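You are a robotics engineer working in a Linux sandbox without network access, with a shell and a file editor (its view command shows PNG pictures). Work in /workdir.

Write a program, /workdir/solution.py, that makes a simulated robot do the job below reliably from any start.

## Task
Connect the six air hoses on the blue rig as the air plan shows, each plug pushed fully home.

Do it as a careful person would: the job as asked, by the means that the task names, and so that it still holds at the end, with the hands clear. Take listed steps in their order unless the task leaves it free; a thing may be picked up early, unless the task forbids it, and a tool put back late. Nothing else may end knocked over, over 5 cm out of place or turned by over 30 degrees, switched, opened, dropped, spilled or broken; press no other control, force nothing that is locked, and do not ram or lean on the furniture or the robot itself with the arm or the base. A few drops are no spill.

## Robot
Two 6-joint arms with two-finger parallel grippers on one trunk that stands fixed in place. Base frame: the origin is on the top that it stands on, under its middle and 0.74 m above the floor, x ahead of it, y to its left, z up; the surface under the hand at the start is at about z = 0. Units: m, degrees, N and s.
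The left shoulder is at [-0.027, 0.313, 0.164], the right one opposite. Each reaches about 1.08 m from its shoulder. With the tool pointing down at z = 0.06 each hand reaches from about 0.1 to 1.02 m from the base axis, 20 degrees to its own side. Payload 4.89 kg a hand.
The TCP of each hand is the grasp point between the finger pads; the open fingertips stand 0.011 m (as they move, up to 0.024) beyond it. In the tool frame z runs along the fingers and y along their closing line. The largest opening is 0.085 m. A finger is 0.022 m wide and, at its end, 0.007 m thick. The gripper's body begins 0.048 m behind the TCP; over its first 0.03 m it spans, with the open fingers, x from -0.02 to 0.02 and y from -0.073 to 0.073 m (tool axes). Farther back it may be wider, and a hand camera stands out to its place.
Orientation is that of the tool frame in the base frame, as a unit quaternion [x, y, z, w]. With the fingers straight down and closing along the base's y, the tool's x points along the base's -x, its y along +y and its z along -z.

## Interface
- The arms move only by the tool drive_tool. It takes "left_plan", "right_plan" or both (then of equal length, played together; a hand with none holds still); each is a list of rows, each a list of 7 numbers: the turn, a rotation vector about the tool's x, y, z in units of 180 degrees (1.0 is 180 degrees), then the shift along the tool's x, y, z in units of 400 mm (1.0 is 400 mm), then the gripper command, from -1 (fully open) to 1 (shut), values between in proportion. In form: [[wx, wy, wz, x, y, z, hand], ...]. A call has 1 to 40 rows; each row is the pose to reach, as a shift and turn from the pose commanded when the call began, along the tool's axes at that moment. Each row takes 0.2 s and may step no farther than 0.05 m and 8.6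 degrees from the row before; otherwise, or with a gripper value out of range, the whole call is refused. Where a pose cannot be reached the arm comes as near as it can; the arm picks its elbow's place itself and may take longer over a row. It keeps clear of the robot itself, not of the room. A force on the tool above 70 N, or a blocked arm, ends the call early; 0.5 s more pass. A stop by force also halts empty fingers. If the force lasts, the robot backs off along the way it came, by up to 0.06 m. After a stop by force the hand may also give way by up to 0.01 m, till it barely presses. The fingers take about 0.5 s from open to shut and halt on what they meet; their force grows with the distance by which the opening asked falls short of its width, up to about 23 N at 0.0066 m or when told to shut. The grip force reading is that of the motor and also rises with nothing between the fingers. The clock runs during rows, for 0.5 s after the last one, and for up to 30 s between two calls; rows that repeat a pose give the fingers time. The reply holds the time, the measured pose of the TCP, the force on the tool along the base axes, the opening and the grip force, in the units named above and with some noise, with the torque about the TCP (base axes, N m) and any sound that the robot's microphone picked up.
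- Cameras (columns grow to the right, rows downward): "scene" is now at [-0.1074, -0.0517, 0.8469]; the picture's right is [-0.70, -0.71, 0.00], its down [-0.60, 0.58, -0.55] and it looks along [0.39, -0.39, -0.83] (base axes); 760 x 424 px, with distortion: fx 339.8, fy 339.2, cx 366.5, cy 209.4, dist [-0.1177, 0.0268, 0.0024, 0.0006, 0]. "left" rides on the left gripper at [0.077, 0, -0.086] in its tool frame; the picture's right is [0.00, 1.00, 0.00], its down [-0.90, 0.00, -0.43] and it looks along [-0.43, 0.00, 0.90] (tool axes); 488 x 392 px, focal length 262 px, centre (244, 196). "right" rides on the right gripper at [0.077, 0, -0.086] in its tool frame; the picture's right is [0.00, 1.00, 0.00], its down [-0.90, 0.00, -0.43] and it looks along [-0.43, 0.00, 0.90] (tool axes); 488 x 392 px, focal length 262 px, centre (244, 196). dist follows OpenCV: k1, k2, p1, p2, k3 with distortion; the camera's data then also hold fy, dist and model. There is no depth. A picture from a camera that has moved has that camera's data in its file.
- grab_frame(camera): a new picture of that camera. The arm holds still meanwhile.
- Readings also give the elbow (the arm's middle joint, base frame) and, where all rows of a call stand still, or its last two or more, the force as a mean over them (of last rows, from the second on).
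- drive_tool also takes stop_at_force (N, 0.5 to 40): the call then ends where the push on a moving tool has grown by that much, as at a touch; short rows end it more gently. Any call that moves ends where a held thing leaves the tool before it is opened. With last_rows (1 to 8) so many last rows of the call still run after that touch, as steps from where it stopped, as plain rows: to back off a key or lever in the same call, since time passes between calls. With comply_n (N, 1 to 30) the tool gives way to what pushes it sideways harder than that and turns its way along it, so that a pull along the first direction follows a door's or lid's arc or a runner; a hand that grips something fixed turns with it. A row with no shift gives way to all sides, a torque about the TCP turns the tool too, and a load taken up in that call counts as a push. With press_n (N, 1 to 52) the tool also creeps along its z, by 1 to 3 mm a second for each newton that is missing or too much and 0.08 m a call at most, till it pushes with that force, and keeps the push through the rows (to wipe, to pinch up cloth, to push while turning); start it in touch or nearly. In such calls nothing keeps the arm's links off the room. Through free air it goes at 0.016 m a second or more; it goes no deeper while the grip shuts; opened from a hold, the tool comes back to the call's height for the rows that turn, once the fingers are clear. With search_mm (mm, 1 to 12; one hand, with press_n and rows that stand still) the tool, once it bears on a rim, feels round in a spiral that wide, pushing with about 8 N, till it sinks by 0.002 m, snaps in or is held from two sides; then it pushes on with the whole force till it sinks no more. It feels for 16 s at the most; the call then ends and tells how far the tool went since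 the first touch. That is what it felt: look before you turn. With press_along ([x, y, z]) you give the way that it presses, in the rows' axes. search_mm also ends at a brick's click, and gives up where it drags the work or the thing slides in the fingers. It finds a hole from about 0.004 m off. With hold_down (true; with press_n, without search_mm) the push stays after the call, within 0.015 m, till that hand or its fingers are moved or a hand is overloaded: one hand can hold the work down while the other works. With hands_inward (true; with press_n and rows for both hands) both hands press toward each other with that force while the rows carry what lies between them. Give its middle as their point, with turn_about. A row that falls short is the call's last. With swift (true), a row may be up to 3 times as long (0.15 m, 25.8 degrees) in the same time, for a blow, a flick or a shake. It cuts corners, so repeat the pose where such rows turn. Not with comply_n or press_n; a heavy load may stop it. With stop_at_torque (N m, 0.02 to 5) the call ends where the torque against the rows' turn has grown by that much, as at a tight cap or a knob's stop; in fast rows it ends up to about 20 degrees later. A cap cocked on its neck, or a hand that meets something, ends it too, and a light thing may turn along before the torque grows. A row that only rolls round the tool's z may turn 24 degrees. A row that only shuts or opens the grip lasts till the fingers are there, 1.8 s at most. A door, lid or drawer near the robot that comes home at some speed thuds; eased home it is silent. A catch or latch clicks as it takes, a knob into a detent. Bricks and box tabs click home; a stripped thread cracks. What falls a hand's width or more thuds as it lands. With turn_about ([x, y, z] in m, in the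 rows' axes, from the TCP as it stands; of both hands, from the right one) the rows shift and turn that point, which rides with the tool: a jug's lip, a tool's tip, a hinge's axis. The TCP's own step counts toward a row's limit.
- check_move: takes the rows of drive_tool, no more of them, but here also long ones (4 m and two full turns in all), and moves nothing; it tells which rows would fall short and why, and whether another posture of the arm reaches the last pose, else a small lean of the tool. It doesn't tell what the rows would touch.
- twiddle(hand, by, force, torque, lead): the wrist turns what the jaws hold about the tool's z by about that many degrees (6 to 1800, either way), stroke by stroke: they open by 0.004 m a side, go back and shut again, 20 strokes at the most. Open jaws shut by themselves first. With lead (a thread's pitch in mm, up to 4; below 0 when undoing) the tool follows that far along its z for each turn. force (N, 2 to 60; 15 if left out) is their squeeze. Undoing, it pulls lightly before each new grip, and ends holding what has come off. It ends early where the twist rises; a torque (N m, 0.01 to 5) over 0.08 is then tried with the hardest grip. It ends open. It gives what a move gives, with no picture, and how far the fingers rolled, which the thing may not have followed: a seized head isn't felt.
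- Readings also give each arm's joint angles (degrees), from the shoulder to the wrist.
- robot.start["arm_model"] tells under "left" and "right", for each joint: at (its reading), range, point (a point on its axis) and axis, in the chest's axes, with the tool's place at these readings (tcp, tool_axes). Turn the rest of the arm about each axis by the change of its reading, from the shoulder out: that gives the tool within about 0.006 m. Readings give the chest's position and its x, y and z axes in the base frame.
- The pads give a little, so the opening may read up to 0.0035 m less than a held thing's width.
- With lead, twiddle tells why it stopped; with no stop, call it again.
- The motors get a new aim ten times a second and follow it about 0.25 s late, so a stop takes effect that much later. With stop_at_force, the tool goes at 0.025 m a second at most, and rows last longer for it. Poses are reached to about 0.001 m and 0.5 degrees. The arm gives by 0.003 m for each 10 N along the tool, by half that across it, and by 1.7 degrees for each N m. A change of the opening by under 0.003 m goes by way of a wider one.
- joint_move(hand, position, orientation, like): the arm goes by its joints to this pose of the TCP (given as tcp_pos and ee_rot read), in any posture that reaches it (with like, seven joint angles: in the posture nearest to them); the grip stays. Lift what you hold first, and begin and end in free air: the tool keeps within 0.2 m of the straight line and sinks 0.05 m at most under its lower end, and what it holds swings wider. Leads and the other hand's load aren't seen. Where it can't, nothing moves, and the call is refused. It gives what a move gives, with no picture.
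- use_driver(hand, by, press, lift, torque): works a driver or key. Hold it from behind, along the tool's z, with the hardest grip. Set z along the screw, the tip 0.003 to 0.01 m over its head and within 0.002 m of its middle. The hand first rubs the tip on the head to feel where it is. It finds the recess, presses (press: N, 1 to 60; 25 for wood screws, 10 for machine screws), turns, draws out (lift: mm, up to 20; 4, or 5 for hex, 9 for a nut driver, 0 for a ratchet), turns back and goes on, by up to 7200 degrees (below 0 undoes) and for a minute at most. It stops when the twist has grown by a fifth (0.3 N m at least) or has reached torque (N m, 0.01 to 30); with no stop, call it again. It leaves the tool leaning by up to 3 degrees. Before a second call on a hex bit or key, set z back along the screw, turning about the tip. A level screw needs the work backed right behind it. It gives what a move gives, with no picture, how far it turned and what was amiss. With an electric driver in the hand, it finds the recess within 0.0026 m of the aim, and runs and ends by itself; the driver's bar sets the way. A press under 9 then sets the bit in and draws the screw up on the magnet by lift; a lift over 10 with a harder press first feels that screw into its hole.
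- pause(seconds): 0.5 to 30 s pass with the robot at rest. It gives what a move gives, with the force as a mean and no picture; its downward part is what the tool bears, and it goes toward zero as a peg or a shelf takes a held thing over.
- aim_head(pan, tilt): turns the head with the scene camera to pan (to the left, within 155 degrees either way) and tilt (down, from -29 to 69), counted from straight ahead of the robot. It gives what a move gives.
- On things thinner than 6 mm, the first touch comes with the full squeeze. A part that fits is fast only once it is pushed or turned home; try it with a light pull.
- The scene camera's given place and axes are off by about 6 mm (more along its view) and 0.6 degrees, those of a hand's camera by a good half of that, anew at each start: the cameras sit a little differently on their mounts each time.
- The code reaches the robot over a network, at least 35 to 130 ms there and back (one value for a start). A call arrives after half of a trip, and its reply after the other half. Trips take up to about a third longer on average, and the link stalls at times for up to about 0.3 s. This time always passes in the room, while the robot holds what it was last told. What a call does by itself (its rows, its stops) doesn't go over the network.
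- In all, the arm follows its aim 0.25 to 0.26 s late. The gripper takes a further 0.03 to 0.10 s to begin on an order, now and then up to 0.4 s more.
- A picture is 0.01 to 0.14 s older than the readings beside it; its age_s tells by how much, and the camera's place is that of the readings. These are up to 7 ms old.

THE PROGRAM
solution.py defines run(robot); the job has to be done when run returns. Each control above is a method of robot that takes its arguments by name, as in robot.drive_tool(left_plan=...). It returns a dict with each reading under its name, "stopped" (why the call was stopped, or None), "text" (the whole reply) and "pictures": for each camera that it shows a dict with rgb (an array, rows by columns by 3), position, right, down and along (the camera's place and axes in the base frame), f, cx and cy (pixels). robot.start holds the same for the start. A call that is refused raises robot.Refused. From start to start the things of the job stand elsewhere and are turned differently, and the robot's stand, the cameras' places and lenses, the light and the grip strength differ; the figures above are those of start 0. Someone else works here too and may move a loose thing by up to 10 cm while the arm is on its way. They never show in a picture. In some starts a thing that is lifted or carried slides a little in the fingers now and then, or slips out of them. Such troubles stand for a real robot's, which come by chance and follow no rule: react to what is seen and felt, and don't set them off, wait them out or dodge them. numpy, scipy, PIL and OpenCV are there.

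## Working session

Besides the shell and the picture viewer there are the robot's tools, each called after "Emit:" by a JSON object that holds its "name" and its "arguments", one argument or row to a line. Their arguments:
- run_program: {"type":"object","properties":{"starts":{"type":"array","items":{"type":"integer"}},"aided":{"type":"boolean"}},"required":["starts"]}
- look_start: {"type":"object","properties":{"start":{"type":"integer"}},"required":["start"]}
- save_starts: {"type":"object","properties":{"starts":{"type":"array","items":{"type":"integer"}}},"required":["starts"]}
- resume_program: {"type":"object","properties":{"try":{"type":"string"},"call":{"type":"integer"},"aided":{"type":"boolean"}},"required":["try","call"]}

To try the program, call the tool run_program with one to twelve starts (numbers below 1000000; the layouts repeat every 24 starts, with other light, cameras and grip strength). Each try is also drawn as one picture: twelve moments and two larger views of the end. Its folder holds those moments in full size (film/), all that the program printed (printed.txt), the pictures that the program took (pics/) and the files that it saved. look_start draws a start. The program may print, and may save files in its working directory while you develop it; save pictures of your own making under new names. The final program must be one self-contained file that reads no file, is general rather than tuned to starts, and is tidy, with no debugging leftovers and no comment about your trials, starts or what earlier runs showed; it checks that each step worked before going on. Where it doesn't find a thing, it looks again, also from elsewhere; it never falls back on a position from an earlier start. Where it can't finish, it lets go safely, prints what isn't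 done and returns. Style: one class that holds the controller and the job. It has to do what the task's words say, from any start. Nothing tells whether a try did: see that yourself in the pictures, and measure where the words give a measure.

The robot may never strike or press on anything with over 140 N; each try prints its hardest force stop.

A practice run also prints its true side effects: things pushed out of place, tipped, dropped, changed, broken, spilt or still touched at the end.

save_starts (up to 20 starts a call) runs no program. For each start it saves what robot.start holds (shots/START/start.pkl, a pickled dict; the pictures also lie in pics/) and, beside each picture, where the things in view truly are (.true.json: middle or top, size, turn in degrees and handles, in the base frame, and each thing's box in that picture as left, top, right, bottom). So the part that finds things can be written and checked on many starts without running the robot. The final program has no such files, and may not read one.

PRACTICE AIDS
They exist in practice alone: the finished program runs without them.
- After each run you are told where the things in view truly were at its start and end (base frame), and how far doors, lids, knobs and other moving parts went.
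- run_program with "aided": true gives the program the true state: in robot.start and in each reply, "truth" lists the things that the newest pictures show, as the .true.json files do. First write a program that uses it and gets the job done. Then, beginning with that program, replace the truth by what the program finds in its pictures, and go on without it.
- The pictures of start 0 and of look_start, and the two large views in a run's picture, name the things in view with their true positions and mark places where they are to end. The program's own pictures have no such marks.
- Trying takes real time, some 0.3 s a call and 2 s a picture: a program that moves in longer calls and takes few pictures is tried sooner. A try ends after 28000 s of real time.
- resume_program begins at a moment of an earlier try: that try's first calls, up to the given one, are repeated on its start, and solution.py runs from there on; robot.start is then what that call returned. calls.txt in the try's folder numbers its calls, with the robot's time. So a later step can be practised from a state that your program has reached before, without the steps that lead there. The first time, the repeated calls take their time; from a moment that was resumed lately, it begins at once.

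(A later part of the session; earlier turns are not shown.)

```bash
cd /workdir; cat src/d_plan.py
```

```text
    # ------------------------------------------------------------------ choosing a grasp

    def arches(self, but=None):
        """The hoses on the rig but one, as rows of x, y, z and how much it matters to push them."""
        stiffness = 1 + np.linspace(-1, 1, 31) ** 4
        return [np.column_stack([hose, stiffness * (3 if colour in self.loose else 1)])
                for colour, hose in self.hoses.items() if colour != but]

    def strewn(self, plug):
        """The loose hoses round something that is to be gripped, in the form of arches."""
        points = np.vstack([np.zeros((0, 3))] + [hose.outline[::2] for hose in self.lying.values()])
        aside = np.linalg.norm(np.cross(points - plug.middle, plug.along), axis=1)
        distance = np.linalg.norm(points - plug.middle, axis=1)
        points = points[(distance < 0.18) & ((aside > 0.005) | (distance > 0.045))]
        return [np.column_stack([points, np.full(len(points), 3)])] if len(points) else []

    @staticmethod
    def brushing(hand, q, hose):
        """A cost for how deeply the hand would push into a hose."""
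        part, centres, radius = arm_spheres(hand, q, GRASP_GAP)
        depth = (radius[part > 2, None] + 0.007 - distances(centres[..., part > 2, :], hose[:, :3])).max(-2)
        return 30 * np.maximum(depth * hose[:, 3], 0).max(-1)

    def pose_costs(self, hand, points, rots, hoses=()):
        """For rows of poses that the hand passes through: how tight they are; infinite where one isn't possible."""
        q = inverse(hand, points, rots)
        fingertips = points[..., 2] + finger_reach(GRASP_GAP) * rots[..., 2, 2] - 0.012 * np.abs(rots[..., 2, 1])
        usable = ((q >= JOINT_LOW) & (q <= JOINT_HIGH)).all((-1, -2)) & (np.abs(np.diff(q, axis=-2)).max((-1, -2)) < 1)
        usable &= ((fingertips > 0) & (rots[..., 2, 2] < 0.1)).all(-1)
        q, out = q[usable], np.full(usable.shape, np.inf)
        margins = self.margins(hand, q, gap=GRASP_GAP, alone=True).min(-2)
        cost = 0.5 * ramp(margins[..., 2:9].min(-1), 0.025, 0) + 0.5 * ramp(np.abs(np.sin(q[..., 4])).min(-1), 0.55, 0.3)
        cost += 0.5 * ramp(np.minimum(q - JOINT_LOW, JOINT_HIGH - q).min((-1, -2)), 0.15, 0)
        free = margins.min(-1) >= 0
        cost[free] += sum(self.brushing(hand, q[free], hose).max(-1) for hose in hoses)
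        out[usable] = np.where(free, cost, np.inf)
        return out

    def grasp_costs(self, hand, shoulders, frames, at, axes, hoses=()):
        """The cost of going in to grip plugs that have these frames."""
        way_in = at - np.outer([0, 0.035, LEAD_IN], axes[:, 2])
        return self.pose_costs(hand, shoulders[..., None, :] + way_in @ np.swapaxes(frames, -1, -2),
                               (frames @ axes)[..., None, :, :], hoses)

    def ground(self, points):
        """The height of the rig or the table under these points."""
        return np.max([box[4] * (box_distance((points - self.rig) * LEVEL - UP, box) < 0) for box in RIG_BOXES], 0)

    def stand_cost(self, colour, port, offsets):
        """How bad it is to stand the tip of a hose's second plug so far from the port of its first."""
        home = self.port(port)
        spots = (home + offsets) * LEVEL
        edge = np.min([box_distance(spots - self.rig - UP, block) for block in BLOCKS], 0)
        wall = np.minimum(edge, box_distance(spots - self.rig - UP, SOLENOIDS))
        fixed = np.minimum(off_spheres(spots, self.feet()), self.off_card(spots))
        holes = distances(spots, np.array([self.port(name) for name in PORTS if name != port]) * LEVEL).min(-1)
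        hoses = np.vstack([[(9, 9, 0)]] + [hose for name, hose in self.hoses.items() if name != colour]) * LEVEL
        cost = 4 * np.where(edge < 0, ramp(edge, -0.018, -0.002), ramp(wall, 0.024, 0.004)) ** 2
        cost += 4 * ramp(fixed, 0.035, 0.005) + ramp(holes, 0.024, 0.008) ** 2
        cost += 2 * ramp(np.linalg.norm(offsets * LEVEL, axis=-1), 0.022, 0.012) + 0.5 * (self.ground(spots) > home[2] + 0.005)
        return cost + 4 * ramp(distances(spots, hoses).min(-1), 0.05, 0.01) ** 2

    def stand_for(self, colour, port, hanging):
        """The best place to stand the second plug, given where its tip hangs from the first: cost and offset."""
        offsets = (heading(np.arange(0, 360, 10)) * np.arange(0.022, 0.063, 0.004)[:, None, None]).reshape(-1, 3)
        cost = self.stand_cost(colour, port, offsets) + 4 * (1 - unit(hanging) @ unit(offsets).T)
        cost = cost + 10 * distances(hanging, offsets)
        offsets[:, 2] = self.ground(self.port(port) + offsets) - PORTS[port][2]
        return cost.min(-1), offsets[cost.argmin(-1)]

    def standing(self, colour, port, stand):
        """The second plug of a hose as it will stand so far from the port of the first."""
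        along = -unit(UP + 0.3 * unit(stand * LEVEL))
        return plug_at(colour, self.port(port) + stand - STEM[1] * along, along)

    def second_cost(self, colour, port, stand):
        """What it will cost to fit a hose's second plug from where it is to stand."""
        key = (port, len(self.seated), *np.round(stand / 0.012))
        if key not in self.outlook:
            then = copy(self)
            then.seated, then.hoses, then.loose, then.lying = {**self.seated, port: colour}, dict(self.hoses), {}, {}
            then.note_loose(self.standing(colour, port, stand))
            options = [option for hand in self.rig_fit for option in then.fittings(hand, then.loose[colour], twin_port(port))]
            self.outlook[key] = min([option.cost for option in options] + [5])
        return self.outlook[key]

    def fittings(self, hand, plug, port, twin_side=0, stand=None):
        """Ways to take a plug and push it into a port; with a stand, to take it by its hose and stand it up there."""
        first, fit = twin_port(port) not in self.seated, stand is None
        base = self.port(twin_port(port), hand)
        home = self.port(port, hand) if fit else base + stand + (STEM[1] - 0.002) * UP
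        before = self.arches() + self.strewn(plug)
        after = self.arches(plug.colour) + ([] if first else [np.column_stack([hose_curve(base, home), np.ones(31)])])
        frames = frame(plug.along, UP + [1e-3, 0, 0]) @ frame(UP, heading(np.arange(0, 360, 15)))
        azimuths = np.radians(np.arange(0, 360, 10))
        upright, stands = plug_frame(azimuths, 0.0), np.tile(np.zeros(3) if fit else stand, (len(azimuths), 1))
        if first:
            extra, stands = self.stand_for(plug.colour, port, 0.036 * heading(np.degrees(azimuths) - twin_side * 100))
        else:
            turn = wrap(azimuths - np.arctan2(frames[:, 1, 0], frames[:, 0, 0])[:, None])
            extra = 0.15 * turn ** 2 + 0.4 * np.abs(frames[:, 2, 0, None])
        found = []
        for (lean, face), depth in product(GRIPS, (0.009, 0.005) if plug.middle[2] > 0.03 else (0.006,)):
            at, axes = grip_pose(lean, face, depth)
            at = at + (0 if fit else CONE[0] * UP)
            take = self.grasp_costs(hand, plug.shoulder, frames, at, axes, before)
            if np.isinf(take).all():
                continue
            way = at - np.array([LEAD_IN * axes[:, 2], 0.03 * axes[:, 2], 0.001 * UP, 0.04 * UP, (0.08 if fit else 0.05) * UP])
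            put = self.pose_costs(hand, home + way @ upright.transpose(0, 2, 1), (upright @ axes)[:, None], after)
            travel = np.abs(inverse(hand, plug.shoulder + frames @ at, frames @ axes)[:, None]
                            - inverse(hand, home + upright @ at, upright @ axes)).max(-1)
            cost = take[:, None] + put + extra + np.nan_to_num(travel) ** 2 * (0.01 if first else 0.05)
            cost += 0.003 * abs(lean - 45) + 0.3 * (depth < 0.006)
            if first and face < 0:
                cost += np.where(stands[:, 2] > -0.01, 1.0, 0.3) + 0.01 * (40 - lean)
            for i, k in zip(*np.unravel_index(np.argsort(cost, None)[:2], cost.shape)):
                if np.isfinite(cost[i, k]):
                    rises = [0.12] if first else [0.07] if fit else [0.03, 0]
                    found.append(SimpleNamespace(
                        cost=cost[i, k], hand=hand, plug=plug, frame=frames[i], at=at, axes=axes, first=first,
                        width=PLUG_WIDTH if fit else HOSE_WIDTH, port=port if fit else None, stand=stands[k],
                        twin_side=twin_side, arrival=np.array([(*home + rise * UP, azimuths[k], 0) for rise in rises])))
        return found

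    def restands(self, hands, plug, port):
        """Ways to take the free plug of a half connected hose by the hose and stand it where it is easy to grip."""
        seat, options = twin_port(port), []
        costs, stands = self.stand_for(plug.colour, seat, 0.036 * heading(np.arange(0, 360, 45)))
        costs += [self.second_cost(plug.colour, seat, stand) if cost < 3 else 9 for cost, stand in zip(costs, stands)]
        costs += 5 * np.linalg.norm((self.port(seat) + stands - plug.middle) * LEVEL, axis=1)
        for k, hand in product(np.argsort(costs)[:2], hands):
            for option in self.fittings(hand, plug, port, stand=stands[k]):
                option.cost += costs[k]
                options.append(option)
        return options

    def clutter(self, plug, views):
        """How much of other hoses and plugs shows where the fingers would come down."""
        axes = frame(plug.along, UP + [1e-3, 0, 0])
        beside = np.array([plug.shoulder + axes @ (-0.003, y, z) for y in (-0.02, -0.016, -0.012, 0.012, 0.016, 0.02)
                           for z in np.arange(-0.030, 0.001, 0.003)])
        shares = [np.max([sample(self.tint(view, colour), project(view, beside)) for colour in PLAN], 0).mean()
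                  for view in views if visible(view, beside).mean() > 0.9]
        return min(shares, default=0.05)

    def ranked(self, options, views):
        """Options by their cost, with that of doubtful, crowded or formerly missed plugs and of a change of hands."""
        crowding = {id(option.plug): option.plug for option in options if option.first}
        crowding = {key: self.clutter(plug, views) for key, plug in crowding.items()}
        for option in options:
            plug = option.plug
            misses = sum(np.linalg.norm(place - plug.middle) < 0.012 and way @ option.frame[:, 0] > 0.8
                         for place, way in self.missed)
            option.cost += 1 - plug.score + 8 * crowding.get(id(plug), 0) + 1.2 * misses + 0.15 * (option.hand != self.working)
        return sorted(options, key=lambda option: option.cost)

    def handy_places(self, colour):
        """Poses of a plug on the table, with the share of the poses round each that a fitting hand can take."""
        grid = np.stack(np.meshgrid(np.arange(-0.30, 0.31, 0.035), np.arange(-0.49, 0.62, 0.035), np.arange(0, 360, 20),
                                    indexing="ij"), -1)
        shoulders, frames = self.rig + grid * LEVEL + SLEEVE[2] * UP, frame(heading(grid[..., 2]), UP)
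        costs = {}
        for hand in self.rig_fit:
            if hand not in self.handy:
                good = np.linalg.norm(shoulders - self.body(hand)[0, :3], axis=-1) < 0.7
                good[good] = self.grasp_costs(hand, shoulders[good], frames[good], *grip_pose(55, 1, 0.006)) < 0.3
                self.handy[hand] = good * uniform_filter(good * 1.0, 3, mode=("constant", "constant", "wrap"))
            best = np.unravel_index(self.handy[hand].argmax(), grid.shape[:-1])
            then = copy(self)
            then.lying, plug = {}, plug_at(colour, shoulders[best], frames[best][:, 2])
            options = [option for port in PLAN[colour] for side in (-1, 1) for option in then.fittings(hand, plug, port, side)]
            costs[hand] = min([option.cost for option in self.with_outlook(options)] + [9])
        share = np.max([self.handy[hand] * ramp(cost - min(costs.values()), 2, 0) for hand, cost in costs.items()], 0)
        return shoulders[share > 0], grid[share > 0][:, 2], share[share > 0], min(costs.values())

    def holds_on(self, hand, hose):
        """Ways to pick a hose up, by a plug or anywhere along its length."""
        spots = [(plug, PLUG_WIDTH) for plug in hose.plugs]
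        for point, way, seen in zip(hose.line[2:-2:2], hose.ways[2:-2:2], hose.seen[2:-2:2]):
            if point[2] < 0.009:
                point, way = point * LEVEL + HOSE_WIDTH / 2 * UP, unit(way * LEVEL)
            spots += [(plug_at(hose.plugs[0].colour, point + 0.012 * along, along, 0.8 * seen), HOSE_WIDTH)
                      for along in (way, -way) if seen > 0.4]
        found = []
        for plug, width in spots:
            frames = frame(plug.along, UP + [1e-3, 0, 0]) @ frame(UP, heading(np.arange(-45, 46, 15)))
            hoses = self.arches() + self.strewn(plug)
            beside = plug.middle + np.array([(0, y, z) for y in (-0.021, 0, 0.021) for z in (-0.012, 0.012)]) @ frames[3].T
            floor = self.ground(beside).max()
            depth = min(plug.middle[2] - floor - 0.0008, 0.02) if plug.middle[2] > floor + 0.0025 else 0.005
            for lean, face in ((0, 1), (25, 1), (25, -1), (48, 1)):
                at, axes = grip_pose(lean, face, depth)
                cost = self.grasp_costs(hand, plug.shoulder, frames, at, axes, hoses) - frames[:, 2, 0] + 1
                if np.isfinite(cost.min()):
                    found.append(SimpleNamespace(cost=cost.min(), hand=hand, plug=plug, frame=frames[cost.argmin()], at=at,
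                                                 axes=axes, first=True, width=width, depth=depth, port=None))
        return found

    def removals(self, hands, hose, views):
        """Ways to pick a hose up anywhere and lay it down on a free and handy part of the table."""
        colour, along = hose.plugs[0].colour, unit(sum(plug.along * plug.score for plug in hose.plugs) * LEVEL)
        origin = np.mean([plug.shoulder for plug in hose.plugs], 0) * LEVEL
        places, azimuths, share, fitting = self.handy_places(colour)
        outline = np.array([(x, y, 0) for x in np.arange(-0.19, 0.04, 0.025) for y in (-0.028, 0.028)])
        outline = places[:, None] + outline @ frame(UP, heading(azimuths)).transpose(0, 2, 1)
        taken = np.reshape([(*point, 0.005) for name, other in self.lying.items() if name != colour
                            for point in other.outline], (-1, 4))
        x, y, _ = np.moveaxis(outline - self.rig, -1, 0)
        free = np.min([self.off_rig(outline * LEVEL), self.off_card(outline), off_spheres(outline, self.feet()),
                       off_spheres(outline, taken), 0.36 - np.abs(x), y + 0.51], (0, 2))
        turns = wrap(np.radians(azimuths) - np.arctan2(along[1], along[0]))
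        costs = 4 * (1 - share) + 2 * ramp(free, 0.06, 0) + np.linalg.norm(places - origin, axis=1) + 0.1 * np.abs(turns)
        costs += sum(np.linalg.norm(places - place, axis=1) < 0.06 for place in self.laid)
        best = [k for k in np.argsort(costs) if free[k] > 0.005][:150]

        spin, arc = frame(UP, heading(np.degrees(turns[best]))), np.linspace(np.pi / 2, 0, 7)[:, None]
        options = []
        for option in self.ranked([option for hand in hands for option in self.holds_on(hand, hose)], views)[:14] if best else []:
            plug = option.plug
            end = places[best] * LEVEL + spin @ (plug.shoulder * LEVEL - origin) + max(option.width / 2, option.depth) * UP
            trail = spin @ ((origin - 0.06 * along - plug.shoulder) * LEVEL)
            states = np.zeros((len(best), len(arc), 5))
            states[..., :3] = end[:, None] + 1.6 * (1 - np.cos(arc)) * trail[:, None] + (0.002 + 0.2 * np.sin(arc)) * UP
            states[..., 3], states[..., 4] = (np.arctan2(plug.along[1], plug.along[0]) + turns[best])[:, None], np.pi / 2
            total = costs[best] + self.pose_costs(option.hand, *self.tool_at(option, states), self.arches())
            k = total.argmin()
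            if np.isfinite(total[k]):
                option.cost, option.arrival = option.cost + 0.3 * total[k] + fitting, states[k]
                option.place = plug_at(colour, places[best[k]], heading(azimuths[best[k]]))
                options.append(option)
        return sorted(options, key=lambda option: option.cost)

    def with_outlook(self, options):
        """The best ways to fit a first plug, with the cost of fitting the second one afterwards added."""
        options = sorted(options, key=lambda option: option.cost)
        kinds = [(option.port, option.twin_side, option.hand) for option in options]
        options = [option for k, option in enumerate(options)
                   if kinds[:k].count(kinds[k]) < 3 and option.cost < options[0].cost + 2]
        for option in options:
            option.cost += 0.6 * self.second_cost(option.plug.colour, option.port, option.stand)
        return sorted(options, key=lambda option: option.cost)

    def choose(self, hands, colour, views, aside=False):
        """The best way to go on with a hose: fit a plug, or else bring the hose to where one can be fitted."""
        ports = [name for name in PLAN[colour] if name not in self.seated]
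        plugs = self.lying[colour].plugs if len(ports) == 2 else [self.loose[colour]]
        options = []
        for plug in plugs:
            side = np.sign(sum(other.middle - plug.middle for other in plugs) @ np.cross(plug.along, UP)) or 1
            options += [option for hand in hands for port in ports for option in self.fittings(hand, plug, port, side)]
        options = self.ranked(options, views)
        options = (self.with_outlook(options) if len(ports) == 2 else options)[:8]
        limit = 0 if aside else 1.5 if len(ports) == 2 else 3
        easy = next((option for option in options if option.cost < limit and self.plan_carry(option)), None)
        if easy:
            return easy
        if len(ports) == 2:
            detours = self.removals(hands, self.lying[colour], views)
        else:
            detours = self.ranked(self.restands(hands, plugs[0], ports[0]), views)
        for option in detours:
            option.cost += self.detours[colour] - 3 * aside
        rest = [option for option in options if option.cost >= limit] + detours[:8]
        return next((option for option in sorted(rest, key=lambda option: option.cost) if self.plan_carry(option)), None)

    # ------------------------------------------------------------------ carrying a plug

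    @staticmethod
    def tool_at(option, state):
        """The tool's pose that holds the plug's shoulder at x, y, z with this azimuth and pitch."""
        axes = plug_frame(state[..., 3], state[..., 4])
        return state[..., :3] + axes @ option.at, axes @ option.axes

    def carry_margins(self, option, q, room):
        """The margins of the arm, of the held plug and of the hose that hangs from it."""
        hand, colour = option.hand, option.plug.colour
        p, rot = forward(hand, q)
        axes = rot @ option.axes.T
        shoulder, along = p - axes @ option.at, axes[..., 2]
        load = shoulder[:, None] + along[:, None] * np.array([-0.01, 0.012, 0.028])[:, None]
        if option.first:
            drop = 0.08 + 0.18 * ramp(along[:, 2], -0.97, -0.5)
            load = np.concatenate([load, shoulder[:, None] - UP * drop[:, None, None] * np.linspace(0.3, 1, 4)[:, None]], 1)
            width, slack, lowest = 0.025, 0.1 * (0.2 - rot[:, 2, 2]), 0.35
        else:
            width, lowest = 0.008, -0.75
            slack = 0.215 - np.linalg.norm(shoulder - self.hoses[colour][0] - CONE[0] * UP, axis=1)
        fixed = np.vstack([self.seated_plugs(hand), MAST, self.body(hand)[:4], self.body(HANDS[hand == "left"])[:4]])
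        solid = np.min([self.off_rig(load), self.off_card(load), load[..., 2], off_spheres(load, fixed)], 0)
        soft = off_spheres(load, self.hose_points(colour)) if room else solid
        return np.column_stack([self.margins(hand, q, gap=PLUG_WIDTH, room=room, alone=True, but=colour), solid.min(-1) - width,
                                soft.min(-1) - width, slack, 0.1 * (max(lowest, option.plug.along[2] + 0.1) - along[:, 2])])

    def plan_carry(self, option):
        """Finds the way from the plug's place to where it is to go, and says whether there is one."""
        hand, plug = option.hand, option.plug
        p, rot = plug.shoulder + option.frame @ option.at, option.frame @ option.axes
        outward = unit((p - self.body(hand)[0, :3]) * LEVEL)
        if option.first:
            lifts = [rise * UP + out * outward for rise in (0.3, 0.21, 0.12, 0.04) for out in (0, 0.07)]
        else:
            clear = max(BLOCKS[0][4] + STEM[1] - plug.shoulder[2], 0)
            lifts = np.outer([clear + 0.014, clear + 0.005, 0.01], UP)
        for shift in lifts:
            lift = inverse(hand, p + np.linspace(0.008 * UP, shift, 20), rot[None])
            if self.clearance(hand, lift, gap=PLUG_WIDTH, alone=True).min() > -0.002 and np.abs(np.diff(lift, axis=0)).max() < 0.5:
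                break
        else:
            return False
        goal = inverse(hand, *self.tool_at(option, option.arrival[0]))
        for room in (0.012, 0.002, 0.0):
            steps = self.route(lift[-1], goal, JOINT_WEIGHT, lambda q: self.carry_margins(option, q, room), 250)
            if steps is not None:
                option.path = np.vstack([lift, steps])
                return True
        return False
```

```bash
cd /workdir; cat src/e_job.py
```

```text
    # ------------------------------------------------------------------ finding the hoses

    def use(self, hand, gap):
        """Gives this hand the room to work."""
        if self.working != hand:
            self.park(HANDS[hand == "left"])
            self.working = hand
        self.gap[hand] = gap

    def survey(self, side):
        """Takes pictures till the table on one side of the rig is covered."""
        x, y = np.mgrid[-0.36:0.18:0.03, -0.015:0.53:0.03]
        spots = self.rig + np.stack([x, side * y, 0 * x + SLEEVE[2]], -1).reshape(-1, 3)
        spots = spots[np.min([self.off_rig(spots * LEVEL), self.off_card(spots), off_spheres(spots, self.feet())], 0) > 0.01]
        near, seen, tried = distances(spots, spots) < 0.16, np.zeros(len(spots)), np.zeros(len(spots))
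        self.overview[side] = []
        for _ in range(5):
            need = np.interp(seen, (0, 1, 1.6), (1, 0.25, 0)) * 0.5 ** tried
            patch = near[np.argmax(near @ need)]
            if need[patch].sum() < 6:
                break
            targets = spots[patch & (need >= np.median(need[patch]))]
            reach = {hand: np.linalg.norm(self.body(hand)[0, :2] - targets.mean(0)[:2]) for hand in self.rig_fit}
            for hand in sorted(reach, key=lambda hand: abs(reach[hand] - 0.4) + 0.15 * (hand != self.working)):
                self.use(hand, FULL_GAP)
                view = self.look_at(hand, targets, (0.38, 0.46), (55, 70, 88), lambda back, _: -2 * back[:, 2], 0.05)
                if view is not None:
                    self.overview[side].append(view)
                    seen += visible(view, spots) * ramp(np.linalg.norm(spots - view.pos, axis=1), 0.7, 0.55)
                    break
            tried += patch

    def find_hose(self, colour, views, centre, size):
        """Finds a hose that lies loose: its plugs, its line, and the other hoses that lie over it."""
        plugs = self.find_plugs(colour, views, centre * LEVEL + SLEEVE[2] * UP, (*size, 0), True)
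        if not plugs or plugs[0].score < 0.6:
            raised = self.find_plugs(colour, views, centre * LEVEL + 0.055 * UP, (*np.minimum(size, 0.17), 0.045), False)
            plugs = raised if raised and raised[0].score > 0.6 else plugs
        if not plugs or plugs[0].score < 0.4:
            self.lying.pop(colour, None)
            return False
        plugs = plugs[:1] + [plug for plug in plugs[1:] if np.linalg.norm(plug.middle - plugs[0].middle) < 0.25][:1]
        line = self.trace(plugs[0], plugs[1] if plugs[1:] and plugs[1].score > 0.5 else None, views)
        ways = unit(np.gradient(line, axis=0))
        seen = self.hose_evidence(colour, views, line, ways)
        sure = np.minimum(maximum_filter1d(seen, 3, origin=1), maximum_filter1d(seen, 3, origin=-1)) > 0.45
        sure &= distances(line, np.array([plug.shoulder + CONE[0] * plug.along for plug in plugs])).min(-1) > 0.009
        outline = [point + way * shift for point, way in zip(line[sure], ways[sure]) for shift in (-0.003, 0, 0.003)]
        outline = np.array(outline + [plug.shoulder + t * plug.along for plug in plugs if plug.score > 0.5 or plug is plugs[0]
                                      for t in np.r_[-0.021:-0.002:0.003, 0.004:0.03:0.003]])
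        under = [other for other in PLAN if other != colour and not any(name in self.seated for name in PLAN[other])
                 and self.lies_over(other, colour, outline, views)]
        self.lying[colour] = SimpleNamespace(plugs=plugs, line=line, ways=ways, seen=minimum_filter1d(seen, 3),
                                             outline=outline, under=under)
        return True

    def lies_over(self, other, colour, outline, views):
        """Whether the other hose hides a bit of this one, in the pictures that look at that bit from most nearly above."""
        weights = np.array([visible(view, outline) * unit(view.pos - outline)[:, 2] ** 8 for view in views])
        pixels = [project(view, outline) for view in views]
        lead = np.array([sample(self.tint(view, other), at) - sample(self.tint(view, colour), at) for view, at in zip(views, pixels)])
        return ((weights * lead).sum(0) / (weights.sum(0) + 0.02)).max() > 0.7

    def find_hoses(self):
        """Surveys the table and finds all hoses that still lie on it."""
        for side in (1, -1) if self.working == "left" else (-1, 1):
            self.survey(side)
        for colour in PLAN:
            if not any(name in self.seated for name in PLAN[colour]):
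                self.find_hose(colour, self.overview[1] + self.overview[-1], self.rig + (-0.04, 0.04, 0), (0.36, 0.57))

    def close_views(self, hand, targets, preferred, elevations, views, count=2):
        """Adds pictures of a place, each from well apart of the others, till there are so many."""
        self.use(hand, GRASP_GAP)

        def cost(back, _):
            return preferred(back) + sum(3 * ramp(np.abs(back @ unit(view.pos - targets.mean(0))), 0.65, 0.95)
                                         for view in views)

        for _ in range(count - len(views)):
            view = self.look_at(hand, targets, (0.2, 0.25, 0.32), elevations, cost, room=0.02)
            views = views + [view] * (view is not None)
        if not views:
            raise Failed("no place to look from")
        return views

    def sight_lying(self, colour):
        """Picks the hand for a hose on the table and takes a close look with it."""
        if colour not in self.lying:
            self.find_hoses()
        if colour not in self.lying:
            raise Failed("the %s hose was not found" % colour)
        option = self.choose(self.rig_fit, colour, self.overview[1] + self.overview[-1])
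        plugs = self.lying[colour].plugs
        hand, aim = (option.hand, option.plug) if option else (self.working, plugs[0])
        targets = np.array([aim.middle] + [plug.middle for plug in plugs] + [self.lying[colour].outline.mean(0)])
        views = self.close_views(hand, targets, lambda back: 1.5 * np.abs(back @ aim.along) - back[:, 2], (45, 60, 75, 88), [])
        if not self.find_hose(colour, views, plugs[0].middle, (0.15, 0.15)):
            raise Failed("the %s hose is not where it was" % colour)
        return hand, views

    def pinned(self, plug, views):
        """Whether two pictures from well apart both show the plug."""
        backs = np.reshape([unit(view.pos - plug.middle) for view in views
                            if self.plug_scores(plug.colour, [view], plug.shoulder, plug.along) > 0.55], (-1, 3))
        return np.abs(backs @ backs.T).min(initial=1) < 0.9

    def sight_loose(self, colour):
        """Picks the hand for the free end of a hose whose other plug is home and takes a close look with it."""
        guess, (port,) = self.loose[colour], [name for name in PLAN[colour] if name not in self.seated]
        base = self.hoses[colour][0] + CONE[0] * UP
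        options = self.ranked([option for hand in self.rig_fit for option in self.fittings(hand, guess, port)], [])
        hand = options[0].hand if options else self.working
        views = [self.look(hand)] if hand == self.working else []

        def sideways(back):
            beside = ramp(np.abs(back @ unit((guess.middle - base) * LEVEL)), 0.55, 0.9)
            return 2 * beside + 1.5 * np.abs(back @ guess.along) ** 2

        for count in (2, 3, 4):
            targets = guess.shoulder + np.outer([0, -0.015, -0.03], guess.along)
            views = self.close_views(hand, targets, sideways, (20, 32, 45, 60, 80), views, count)
            plugs = self.find_plugs(colour, views, guess.middle, (0.04, 0.04, 0.04), False, 4)
            for plug in plugs:
                if self.pinned(plug, views):
                    self.note_loose(plug)
                    return hand, views
            if plugs and plugs[0].score > 0.45:
                guess = plugs[0]
            elif count > 2:
                break
        self.mistaken.append(guess.middle)
        self.search_loose(colour, hand, base, views)
        raise Failed("the free %s plug was not where it was expected" % colour)

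    def search_loose(self, colour, hand, base, close):
        """Looks for the free plug of a half connected hose everywhere within the hose's reach."""
        self.use(hand, FULL_GAP)
        ring, views = base * LEVEL + 0.14 * heading(np.arange(0, 360, 30)), []
        for _ in range(3):
            def cost(back, _):
                return sum(2 * ramp(back @ unit(view.pos - base), 0.7, 1) for view in views) - back[:, 2]

            view = self.look_at(hand, ring + 0.02 * UP, (0.4, 0.46), (50, 65, 85), cost, 0.04)
            views += [view] * (view is not None)
        centre = base * LEVEL + 0.07 * UP
        plugs = self.find_plugs(colour, close + views, centre, (0.1, 0.1, 0.063), False, 5)
        plugs += self.find_plugs(colour, views, centre, (0.31, 0.31, 0.063), False, 6) if views else []
        plugs += self.find_plugs(colour, views, centre - 0.063 * UP, (0.31, 0.31, 0), True, 4) if views else []
        if plugs:
            self.note_loose(max(plugs, key=lambda plug: plug.score - 0.25 * sum(
                np.linalg.norm(plug.middle - place) < 0.02 for place in self.mistaken)))

    def note_loose(self, plug):
        """Records where the free plug of a half connected hose is."""
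        base = self.port(next(name for name in PLAN[plug.colour] if name in self.seated))
        self.loose[plug.colour] = plug
        self.hoses[plug.colour] = hose_curve(base, plug.shoulder, unit(UP - plug.along))

    # ------------------------------------------------------------------ handling a plug

    def sight_again(self, option, views):
        """The pose of what is to be gripped, from one more picture taken just before it."""
        plug, view = option.plug, self.look(option.hand)
        if option.first and option.width == HOSE_WIDTH:
            shifts = np.arange(-0.008, 0.0081, 0.001)[:, None] * option.frame[:, 1]
            points = plug.middle + shifts[:, None] + np.outer([-0.008, 0, 0.008], plug.along)
            scores = self.hose_evidence(plug.colour, [view], points, plug.along).mean(-1)
            shoulder, along, score = plug.shoulder + shifts[scores.argmax()], plug.along, scores.max()
        else:
            prior = self.lying_prior(plug.middle[2] < 0.01)
            shoulder, along = self.fit_plug(plug.colour, views + [view], plug.shoulder, plug.along, prior)
            score = self.plug_scores(plug.colour, [view], shoulder, along)
            shoulder, along = laid_flat(shoulder, along, 0.0015)
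        if score < 0.25:
            raise Failed("the %s hose is no longer there" % plug.colour)
        return shoulder, along

    def take(self, option, views):
        hand = option.hand
        rot = option.frame @ option.axes
        self.go(hand, inverse(hand, option.plug.shoulder + option.frame @ option.at - LEAD_IN * rot[:, 2], rot), room=0.02)
        shoulder, along = self.sight_again(option, views)
        axes = frame(along, option.frame[:, 0])
        goal, rot = shoulder + axes @ option.at, axes @ option.axes
        self.line(hand, goal - 0.03 * rot[:, 2], rot, hold=0)
        if not self.line(hand, goal, step=0.005, hold=2, stop_at_force=8):
            self.line(hand, self.aim[hand][0] - 0.001 * rot[:, 2])
        p, rot = self.pose(hand)
        if np.linalg.norm(p - goal) < 0.004:
            self.line(hand, gap=0.0, hold=1)
        if not self.holds(option):
            raise Failed("the %s hose was missed" % option.plug.colour)
        flat = [1, 0, 1]
        option.at, option.axes = (p - shoulder) @ axes * flat, frame(rot[:, 2] @ axes * flat, rot[:, 0] @ axes * flat)

    def holds(self, option):
        return -0.0035 < self.state[option.hand + "_finger_gap"] - option.width < 0.0015

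    def carry(self, option, poses, speed):
        if not self.follow(option.hand, *poses, speed) or not self.holds(option):
            raise Failed("the %s hose was %s on the way" % (option.plug.colour, "held up" if self.holds(option) else "lost"))

    def let_go(self, hand):
        """Opens the fingers a little and draws them back along themselves."""
        self.line(hand, gap=GRASP_GAP - 0.002, hold=1)
        p, rot = self.aim[hand] = self.pose(hand)
        way = p - np.arange(0.005, LEAD_IN + 0.001, 0.01)[:, None] * rot[:, 2]
        free = self.clearance(hand, inverse(hand, way, rot[None])) > -0.004
        self.line(hand, way[max(np.argmin(np.append(free, False)) - 1, 0)], step=0.02, hold=0)

    def stand_second(self, option):
        """Lowers the held plug so that the tip of the hanging one comes to rest on the block beside the port.

        One picture leaves the hanging plug's distance open; the next shows where it has stopped.
        """
        hand, home = option.hand, self.port(option.port, option.hand)
        held, azimuth = option.arrival[-1, :3], option.arrival[-1, 3]
        turn, out, drop, tilt = np.reshape(np.meshgrid(np.r_[-136:-70:5, 76:137:5], np.arange(0.016, 0.075, 0.002),
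                                                       np.arange(0.005, 0.085, 0.002), (0.15, 0.25, 0.4)), (4, -1))
        side = heading(np.degrees(azimuth) + turn)
        alongs = -unit(UP + tilt[:, None] * side)
        tips = out[:, None] * side - drop[:, None] * UP + STEM[1] * alongs
        likely = -(((np.abs(turn) - 102) / 14) ** 2 + ((drop - 1.1 * out) / 0.012) ** 2 + ((out - 0.042) / 0.025) ** 2) / 2
        likely -= np.sign(turn) * option.twin_side
        best = None
        for _ in range(4):
            ground = 0.5 - box_range((held + tips - self.rig) * LEVEL + 0.5 * UP, -UP + 0 * tips, RIG_BOXES)
            places = held + tips + np.maximum(ground - held[2] - tips[:, 2], 0)[:, None] * UP
            likely += 25 * self.plug_scores(option.plug.colour, [self.look(hand)], places - STEM[1] * alongs, alongs)
            keep = np.argsort(-likely)[:4000]
            keep = keep[np.sign(turn[keep]) == np.sign(turn[keep[0]])]
            turn, alongs, tips, likely = turn[keep], alongs[keep], tips[keep], likely[keep] - likely.max()
            tip = np.average(tips, 0, np.exp(likely))
            option.stand = (held + tip - home) * LEVEL
            if best is not None and self.stand_cost(hand, option.port, option.stand) < best + 0.35:
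                return
            stand = self.stand_for(hand, option.port, tip[None] * LEVEL)[1][0]
            best, above = self.stand_cost(hand, option.port, stand), home + stand - tip
            top, low = max(held[2], above[2] + 0.015), max(above[2] - 0.025, home[2] + 0.036)
            states = np.array([(*place, azimuth, 0) for place in ((*held[:2], top), (*above[:2], top), (*above[:2], low))])
            if self.clearance(hand, inverse(hand, *self.tool_at(option, states))).min() < -0.003:
                return
            self.carry(option, self.tool_at(option, states), 0.15)
            held = states[-1, :3]

    def push_home(self, option):
        """Feels the held plug into its port and presses it till it snaps in."""
        hand, home, azimuth = option.hand, self.port(option.port, option.hand), option.arrival[-1, 3]
        for _ in range(3):
            self.carry(option, self.tool_at(option, np.r_[home + (STEM[1] + 0.004) * UP, azimuth, 0][None]), 0.15)
            self.line(hand, hold=0, press_n=18, search_mm=6, press_along=(self.aim[hand][1].T @ -UP).tolist())
            height = (self.pose(hand)[0] - self.tool_at(option, np.r_[home, azimuth, 0])[0])[2]
            if "snap" not in str(self.state.get("heard")) and height < 0.02:
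                self.line(hand, self.aim[hand][0] - (max(height, 0) + 0.008) * UP, step=0.002, stop_at_force=18)
            if "snap" in str(self.state.get("heard")):
                return
            self.line(hand, self.aim[hand][0] + (STEM[1] + 0.006 - height) * UP, step=0.005)
        raise Failed("the %s plug did not go in" % option.plug.colour)

    def put_back(self, option):
        """Carries what the hand holds back along the way it came."""
        points, rots = forward(option.hand, option.path)
        p, rot = self.pose(option.hand)
        k = np.argmin(np.linalg.norm(points - p, axis=1) + 0.1 * Rotation.from_matrix(rot.T @ rots).magnitude())
        self.follow(option.hand, points[k::-1], rots[k::-1], 0.5)

    # ------------------------------------------------------------------ the job

    def work_on(self, colour):
        """One step with a hose: fits a plug, or brings the hose to where one can be fitted."""
        hand, views = (self.sight_loose if colour in self.loose else self.sight_lying)(colour)
        if colour != self.next_hose():
            return
        option = self.choose([hand], colour, views)
        if option is None:
            raise Failed("no way to take the %s hose" % colour)
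        try:
            self.take(option, views)
            poses = zip(forward(hand, option.path), self.tool_at(option, option.arrival))
            self.carry(option, [np.vstack(part) for part in poses], 0.6)
            if option.port and option.first:
                self.stand_second(option)
            if option.port:
                self.push_home(option)
        except Failed:
            self.missed.append((option.plug.middle, option.frame[:, 0]))
            if self.gap[hand] == 0 and self.holds(option):
                self.put_back(option)
            raise
        finally:
            self.let_go(hand)
        self.note(option)

    def note(self, option):
        """Records what a step has changed."""
        colour = option.plug.colour
        if option.port:
            self.seated[option.port] = colour
            self.lying.pop(colour, None)
        else:
            self.detours[colour] += 1
        if option.port and option.first:
            self.note_loose(self.standing(colour, option.port, option.stand))
        elif option.port:
            del self.loose[colour]
            self.hoses[colour] = hose_curve(*[self.port(name) for name in PLAN[colour]])
        elif option.first:
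            self.laid.append(option.place.shoulder)
            self.lying[colour] = SimpleNamespace(plugs=[option.place], line=[], ways=[], seen=[], under=[],
                                                 outline=option.place.shoulder - np.outer([0, 0.08, 0.16], option.place.along))
        else:
            self.note_loose(plug_at(colour, option.arrival[-1, :3], -UP))

    def next_hose(self):
        """The hose to work on: a half connected one first, else one that no other lies over."""
        def rank(colour):
            covered = colour in self.lying and any(not self.connected(other) and other not in self.loose
                                                   for other in self.lying[colour].under)
            return self.failures[colour] // 4 + covered - (colour in self.loose)

        return min((colour for colour in PLAN if not self.connected(colour) and self.failures[colour] < 12), key=rank, default=None)

    def connected(self, colour):
        return all(name in self.seated for name in PLAN[colour])

    def prepare(self):
        self.find_rig()
        self.choose_parking()
        for hand in HANDS[::-1]:
            self.use(hand, FULL_GAP)
            self.calibrate(hand)
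        if not self.rig_fit:
            raise Failed("the ports were not found")
        self.find_hoses()

    def connect_all(self):
        for _ in range(80):
            colour = self.next_hose()
            if colour is None:
                return
            try:
                self.work_on(colour)
            except Failed as trouble:
                print("%s; trying again" % trouble)
                self.failures[colour] += 1
```

```bash
cd /workdir; cat dev/hook.py dev/r1.py dev/r2.py dev/d.py dev/o3.py lg.sh sm.sh; cat tmp/o_a.txt | tail -30
```

```text
# ---- development only
import builtins as _b, time as _time, pickle as _pickle
_LOG = open('log.txt', 'w')
def log(*a): _b.print(*a, file=_LOG, flush=True)
np.set_printoptions(precision=4, suppress=True, linewidth=200)
class Spy:
    def __init__(s, robot):
        s.r, s.start, s.Refused, s.n, s.truth, s.t0 = robot, robot.start, robot.Refused, 0, robot.start.get('truth'), _time.time()
    def __getattr__(s, name):
        f = getattr(s.r, name)
        def call(**k):
            t = _time.time(); r = f(**k); s.n += 1
            if name == 'grab_frame': s.truth = r.get('truth')
            elif name == 'drive_tool':
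                h = 'left' if 'left_plan' in k else 'right'
                odd = [x[:60] for x in (r['stopped'], r.get('heard'), *[q for q in r if 'out of reach' in q]) if x]
                F = r.get(h + '_mean force', r[h + '_contact_force'])
                if odd or np.linalg.norm(F) > 2.5 or len(k) > 1 or VERBOSE:
                    log('   #%d %s rows %d t %.0f F %s gap %s %s %s' % (s.n, h, len(k[h + '_plan']), r['time'], F, r[h + '_finger_gap'], {a: b for a, b in k.items() if a[-5:] != '_plan' and a != 'press_along'} or '', odd or ''))
            return r
        return call
VERBOSE = False
_drive = HoseJob.drive
def drive(s, hand, points, rots, **o):
    ok = _drive(s, hand, points, rots, **o)
    if s.state['stopped'] and ('blocked' in s.state['stopped'] or 'passed' in s.state['stopped']):
        q = inverse(hand, *s.pose(hand)); log('BLOCK', s.state['stopped'][:200], '| q', np.degrees(q).round(1), 'tcp', s.pose(hand)[0], 'aim', points[-1], 'margins', s.margins(hand, q)[:11].round(3), 'other', np.degrees(s.joints(HANDS[hand == 'left'])).round(0))
    short = [k for k in s.state if 'out of reach' in k]
    if short:
        log('SHORT', s.state[short[0]], [l for l in s.state['text'].split('\n') if 'reach' in l], 'joints', s.state[hand + '_joint angles'])
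        p, r = s.pose(hand); k = int(np.argmin(np.linalg.norm(points - p, axis=1))); log(' nearest row', k, 'of', len(points), points[k] - p)
        for i in range(max(k - 1, 0), min(k + 3, len(points))):
            q = inverse(hand, points[i], rots[i]); log('  ', np.degrees(q).round(), s.margins(hand, q)[:11].round(3))
        rows = np.column_stack([Rotation.from_matrix(r.T @ rots[k:]).as_rotvec() / np.pi, (points[k:] - p) @ r / 0.4, np.full(len(points) - k, 1 - 2 * s.gap[hand] / FULL_GAP)])
        log('  check:', s.robot.check_move(**{hand + '_plan': rows.tolist()})['text'][:600])
    return ok
HoseJob.drive = drive

def _wrap(name, fmt):
    f = getattr(HoseJob, name)
    def g(s, *a, **k):
        t = _time.process_time()
        try: r = f(s, *a, **k)
        except Failed as e:
            log(' !', name, 'failed:', e); raise
        log(' ', name, '#%d' % s.robot.n, fmt(s, r, *a), '(%.0f s)' % (_time.process_time() - t)); return r
    setattr(HoseJob, name, g)
def show(o):
    lean = np.degrees(np.arcsin(o.axes[2, 2]))
    t = '%s %s az%.0f lean%.0f f%+.0f c%.2f' % (o.hand[0], o.port or 'MOVE w%.0f to %s' % (o.width * 1000, o.arrival[-1, :3].round(3)), np.degrees(o.arrival[-1, 3]), lean, np.sign(o.axes[2, 0]), o.cost)
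    return t + (' st%.0f' % np.degrees(np.arctan2(o.stand[1], o.stand[0])) if o.first and o.port else '') + ' from%.0f' % (np.degrees(np.arctan2(o.frame[1, 0], o.frame[0, 0])) % 360)
def tru(s, c):
    return [(np.array(t.get('middle', t.get('top'))), t.get('turn')) for t in (s.robot.truth or []) if t['name'] == c + ' hose plug']
def plugs_text(ps): return ' | '.join('%s %s %.2f' % (p.shoulder, p.along.round(2), p.score) for p in ps)
_wrap('find_plugs', lambda s, r, c, *a: '%s: %s' % (c, plugs_text(r)))
_wrap('choose', lambda s, r, h, c, v: '%s %s' % (c, r and show(r)))
_wrap('take', lambda s, r, o, v: 'at %s gap %s' % (o.at, s.state[o.hand + '_finger_gap']))
_wrap('push_home', lambda s, r, o: '%s %s' % (r, [l for l in s.state['text'].split('\n') if 'search' in l or 'touch' in l]))
_wrap('calibrate', lambda s, r, h: '%s %d %s' % (h, len(r), s.rig_fit.get(h)))
_look = HoseJob.look
VIEWS = []
def look(s, c):
    v = _look(s, c); v.truth = s.robot.truth; v.n = s.robot.n; VIEWS.append(slim(v)); return v
HoseJob.look = look
def dump(j):
    vs = VIEWS
    _pickle.dump(dict(views=vs, rig=j.rig, fit=j.rig_fit, mount=j.mount, white=j.white), open('data.pkl', 'wb'))
def dangle(s, hand, colour, port, tag):
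    s.look(hand); home = s.port(port, hand)
    log('   ', tag, 'tcp', s.pose(hand)[0] - home, [(np.array(t['centre']) - home).round(3).tolist() + [t['yaw'], t['tilt']] for t in s.robot.truth or [] if t['name'] == colour + ' hose plug'],
        [(np.array(t['corners']) - home).round(3).tolist() for t in s.robot.truth or [] if t['name'] == colour + ' air hose'])

def true_plugs(s, colour, ref=0):
    return [(np.array(t['centre']) - ref).round(3).tolist() + [t['yaw'], t['tilt']] for t in s.robot.truth or [] if t['name'] == colour + ' hose plug']
_wrap('stand_second', lambda s, r, o: '%s side %d truth %s' % (o.stand, o.twin_side, true_plugs(s, o.plug.colour, s.port(o.port, o.hand))))
_wrap('sight_loose', lambda s, r, c: 'truth %s' % true_plugs(s, c))
_wrap('sight_lying', lambda s, r, c: 'under %s truth %s' % (s.lying[c].under, true_plugs(s, c)))
_work = HoseJob.work_on
def work_on(s, c):
    log('==', c, '#%d t %.0f real %.0f' % (s.robot.n, s.state['time'], _time.time() - s.robot.t0)); save_state(s)
    try: _work(s, c)
    except Failed as e:
        log(' !! ', e); s.dev_fails = getattr(s, 'dev_fails', 0) + 1
        if s.dev_fails >= MAX_FAILS: raise KeyboardInterrupt
        raise
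HoseJob.work_on = work_on
MAX_FAILS = 5
def slim(v): return SimpleNamespace(**{**vars(v), 'maps': {}, 'range': None, 'clear': (v.clear * 255).astype(np.uint8)})
def save_state(s):
    d = {k: v for k, v in vars(s).items() if k not in ('robot', 'state', 'overview')}
    d['overview'] = {k: [v.n for v in vs] for k, vs in s.overview.items()}
    d['state'] = {k: v for k, v in s.state.items() if k != 'pictures'}
    _pickle.dump(d, open('state%04d.pkl' % s.robot.n, 'wb'))


def restore(j, run, start, n):
    f = '/workdir/runs/%03d_start%d/' % (run, start)
    d = _pickle.load(open(f + 'state%04d.pkl' % n, 'rb')); d.pop('state'); d.pop('dev_fails', 0); vars(j).update(d); j.robot.n = n
    want = sum(j.overview.values(), []); V = {}
    for v in _pickle.load(open(f + 'data.pkl', 'rb'))['views']:
        if v.n <= n: VIEWS.append(SimpleNamespace(**vars(v)))
        if v.n in want:
            j.place(v, j.mount[v.camera]); v.clear = v.clear.astype(np.float32) / 255; h, w = v.clear.shape
            px = np.stack(np.meshgrid(np.arange(1.5, w, 4), np.arange(1.5, h, 4)), -1)
            v.range = cv2.resize(box_range(v.pos - j.rig, rays(v, px), RIG_BOXES).astype(np.float32), (w, h)); V[v.n] = v
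    j.overview = {k: [V[i] for i in l] for k, l in j.overview.items()}
def find_resume(robot):
    import glob
    t = robot.start['time']; best = None
    for f in glob.glob('/workdir/runs/*/state*.pkl'):
        if int(f.split('/')[3][:3]) in RESUME_RUNS:
            st = _pickle.load(open(f, 'rb'))['state']
            e = abs(st['time'] - t) + 100 * np.abs(np.r_[st['left_tcp_pos'], st['right_tcp_pos']] - np.r_[robot.start['left_tcp_pos'], robot.start['right_tcp_pos']]).sum()
            if best is None or e < best[0]: best = (e, f)
    a = best[1].split('/'); log('resume', best)
    return int(a[3][:3]), int(a[3].split('start')[1]), int(a[4][5:9])
def run(robot):
    import traceback
    robot = Spy(robot); j = HoseJob(robot)
    try:
        j.prepare()
        j.connect_all()
        j.park(j.working)
    except (Exception, KeyboardInterrupt): log(traceback.format_exc())
    finally: dump(j)
    log('done %.0f s' % (_time.time() - robot.t0), j.seated)
RESUME_RUNS = range(23, 999)
STEPS = 1
def run(robot):
    import traceback
    where = find_resume(robot); robot = Spy(robot); j = HoseJob(robot); restore(j, *where)
    try:
        for _ in range(STEPS):
            try: j.work_on(j.next_hose())
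            except Failed: pass
    except (Exception, KeyboardInterrupt): log(traceback.format_exc())
    finally: dump(j)
    log('done %.0f s' % (_time.time() - robot.t0), j.seated)
import pickle,sys,time,os,glob
os.chdir('/workdir/tmp'); exec(''.join(open(f).read() for f in sorted(glob.glob('/workdir/src/*.py')))); os.chdir('/workdir')
np.set_printoptions(precision=4, suppress=True, linewidth=200)
class R: pass
def job(s):
    r=R(); r.start=pickle.load(open(f'shots/{s%24}/start.pkl','rb')); return HoseJob(r)
def fixv(j,v):
    v.clear=v.clear.astype(np.float32)/255; h,w=v.clear.shape; v.maps={}
    px=np.stack(np.meshgrid(np.arange(1.5,w,4),np.arange(1.5,h,4)),-1)
    v.range=cv2.resize(box_range(v.pos-j.rig,rays(v,px),RIG_BOXES).astype(np.float32),(w,h))
def data(s):
    f=sorted(glob.glob(f'runs/01[4-6]_start{s}/data.pkl'))[-1]; d=pickle.load(open(f,'rb')); j=job(s)
    j.rig,j.rig_fit,j.mount=d['rig'],d['fit'],d['mount']
    for v in d['views']: fixv(j,v)
    j.choose_parking()
    for h in HANDS: j.balance(h,[v for v in d['views'] if v.camera==h]); j.aim[h]=forward(h,j.parking[h])
    return j,d['views']
STARTS=[0,2,6,7,8,12,13,14,21]
_D={}
def load(run,s,n=None):
    """job with the state saved at call n (or the last before it), and the views by call number"""
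    f=f'runs/{run:03d}_start{s}'
    if f not in _D: _D[f]=pickle.load(open(f+'/data.pkl','rb'))
    d=_D[f]; j=job(s)
    st=sorted(glob.glob(f+'/state*.pkl')); st=[x for x in st if n is None or int(x[-8:-4])<=n][-1]
    vars(j).update(pickle.load(open(st,'rb')))
    V={}
    for v in d['views']:
        if v.clear.dtype==np.uint8:
            j.place(v,j.mount[v.camera]); fixv(j,v)
        V[v.n]=v
    j.overview={k:[V[i] for i in l if i in V] for k,l in j.overview.items()}
    return j,V
def truth(v,name): return [t for t in v.truth or [] if t['name']==name]
def crop(v,p,r=50,z=3,marks=()):
    c=project(v,p); M=np.array([[z,0,z*(r-c[0])],[0,z,z*(r-c[1])]]); im=cv2.warpAffine(v.rgb,M,(2*r*z,2*r*z),flags=cv2.INTER_CUBIC)[...,::-1].copy()
    cl=cv2.warpAffine(v.clear,M,(2*r*z,2*r*z)); im[(cl>0.3)&(cl<0.7)]=(0,255,255)
    for m in marks:
        q=(project(v,m)@M[:,:2].T+M[:,2]).reshape(-1,2)
        for a in q: cv2.circle(im,tuple(np.round(a).astype(int).tolist()),2,(255,0,255),-1)
    cv2.putText(im,str(v.n),(5,15),0,0.5,(0,255,255),1); return im
def sheet(ims,cols,out='tmp/m.png'):
    ims=list(ims)
    while len(ims)%cols: ims.append(ims[0]*0)
    cv2.imwrite(out,np.vstack([np.hstack(ims[i:i+cols]) for i in range(0,len(ims),cols)]))
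# order study: cost of each hose for each set of finished ones, without the pick-up
exec(open('dev/d.py').read())
import itertools, json
def study(s):
    j,views=data(s); j.lying={}; out={}
    gc=j.grasp_costs
    def fake(hand,sh,fr,at,axes,hoses=()):
        if np.ndim(sh)==1 and sh[2]<0.008: return np.where(np.arange(len(fr))==0,0.,np.inf)
        return HoseJob.grasp_costs(cur[0],hand,sh,fr,at,axes,hoses)
    cur=[j]
    og=HoseJob.grasp_costs
    HoseJob.grasp_costs=lambda self,hand,sh,fr,at,axes,hoses=(): np.where(np.arange(len(fr))==0,0.,np.inf) if (np.ndim(sh)==1 and sh[2]<0.008) else og(self,hand,sh,fr,at,axes,hoses)
    cols=list(PLAN); P=['green','black','blue']; M=['yellow','orange','red']
    for grp,oth in ((P,M),(M,P)):
      for od in ((),tuple(oth)):
        for n in range(3):
            for done in itertools.combinations(grp,n):
                j.seated={p:c for c in done+od for p in PLAN[c]}; j.hoses={c:hose_curve(*[j.port(p) for p in PLAN[c]]) for c in done+od}; j.outlook={}
                for c in grp:
                    if c in done: continue
                    plug=plug_at(c,np.array([9,9,0.007]),heading(180.))
                    ops=j.with_outlook([o for h in HANDS for p in PLAN[c] for sd in (-1,1) for o in j.fittings(h,plug,p,sd)])
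                    o=ops[0] if ops else None
                    out[(bool(od),frozenset(done),c)]=(o.cost,'%s %s az%.0f f%+.0f st%.0f/%.0f/%.0f'%(o.hand[0],o.port,np.degrees(o.arrival[0,3]),np.sign(o.axes[2,0]),np.degrees(np.arctan2(o.stand[1],o.stand[0])),1000*np.hypot(*o.stand[:2]),1000*o.stand[2])) if o else (9,'-')
    HoseJob.grasp_costs=og
    return j.rig,out
for s in map(int,sys.argv[1:]):
    t=time.time(); r=study(s); pickle.dump(r,open(f'tmp/order{s}.pkl','wb')); print(s,r[0],time.time()-t,flush=True)
# usage: lg.sh RUN START [from-pattern]
grep -v "press_n\|stop_at_force': 8} $\|^  File\|^    [a-z~^]\|^Traceback\|^During\|^$\|^     " /workdir/runs/$(printf %03d $1)_start$2/log.txt | cut -c1-${W:-210}
for d in /workdir/runs/$(printf %03d $1)_start*; do echo "-- $(basename $d)"; grep "^ !!\|^done\|Error\|SHORT\|MOVE\|force'\] *$\|^CHECK" $d/log.txt | cut -c1-200; done
2 [ 0.3541 -0.5606  0.    ] 542.9314732551575
```

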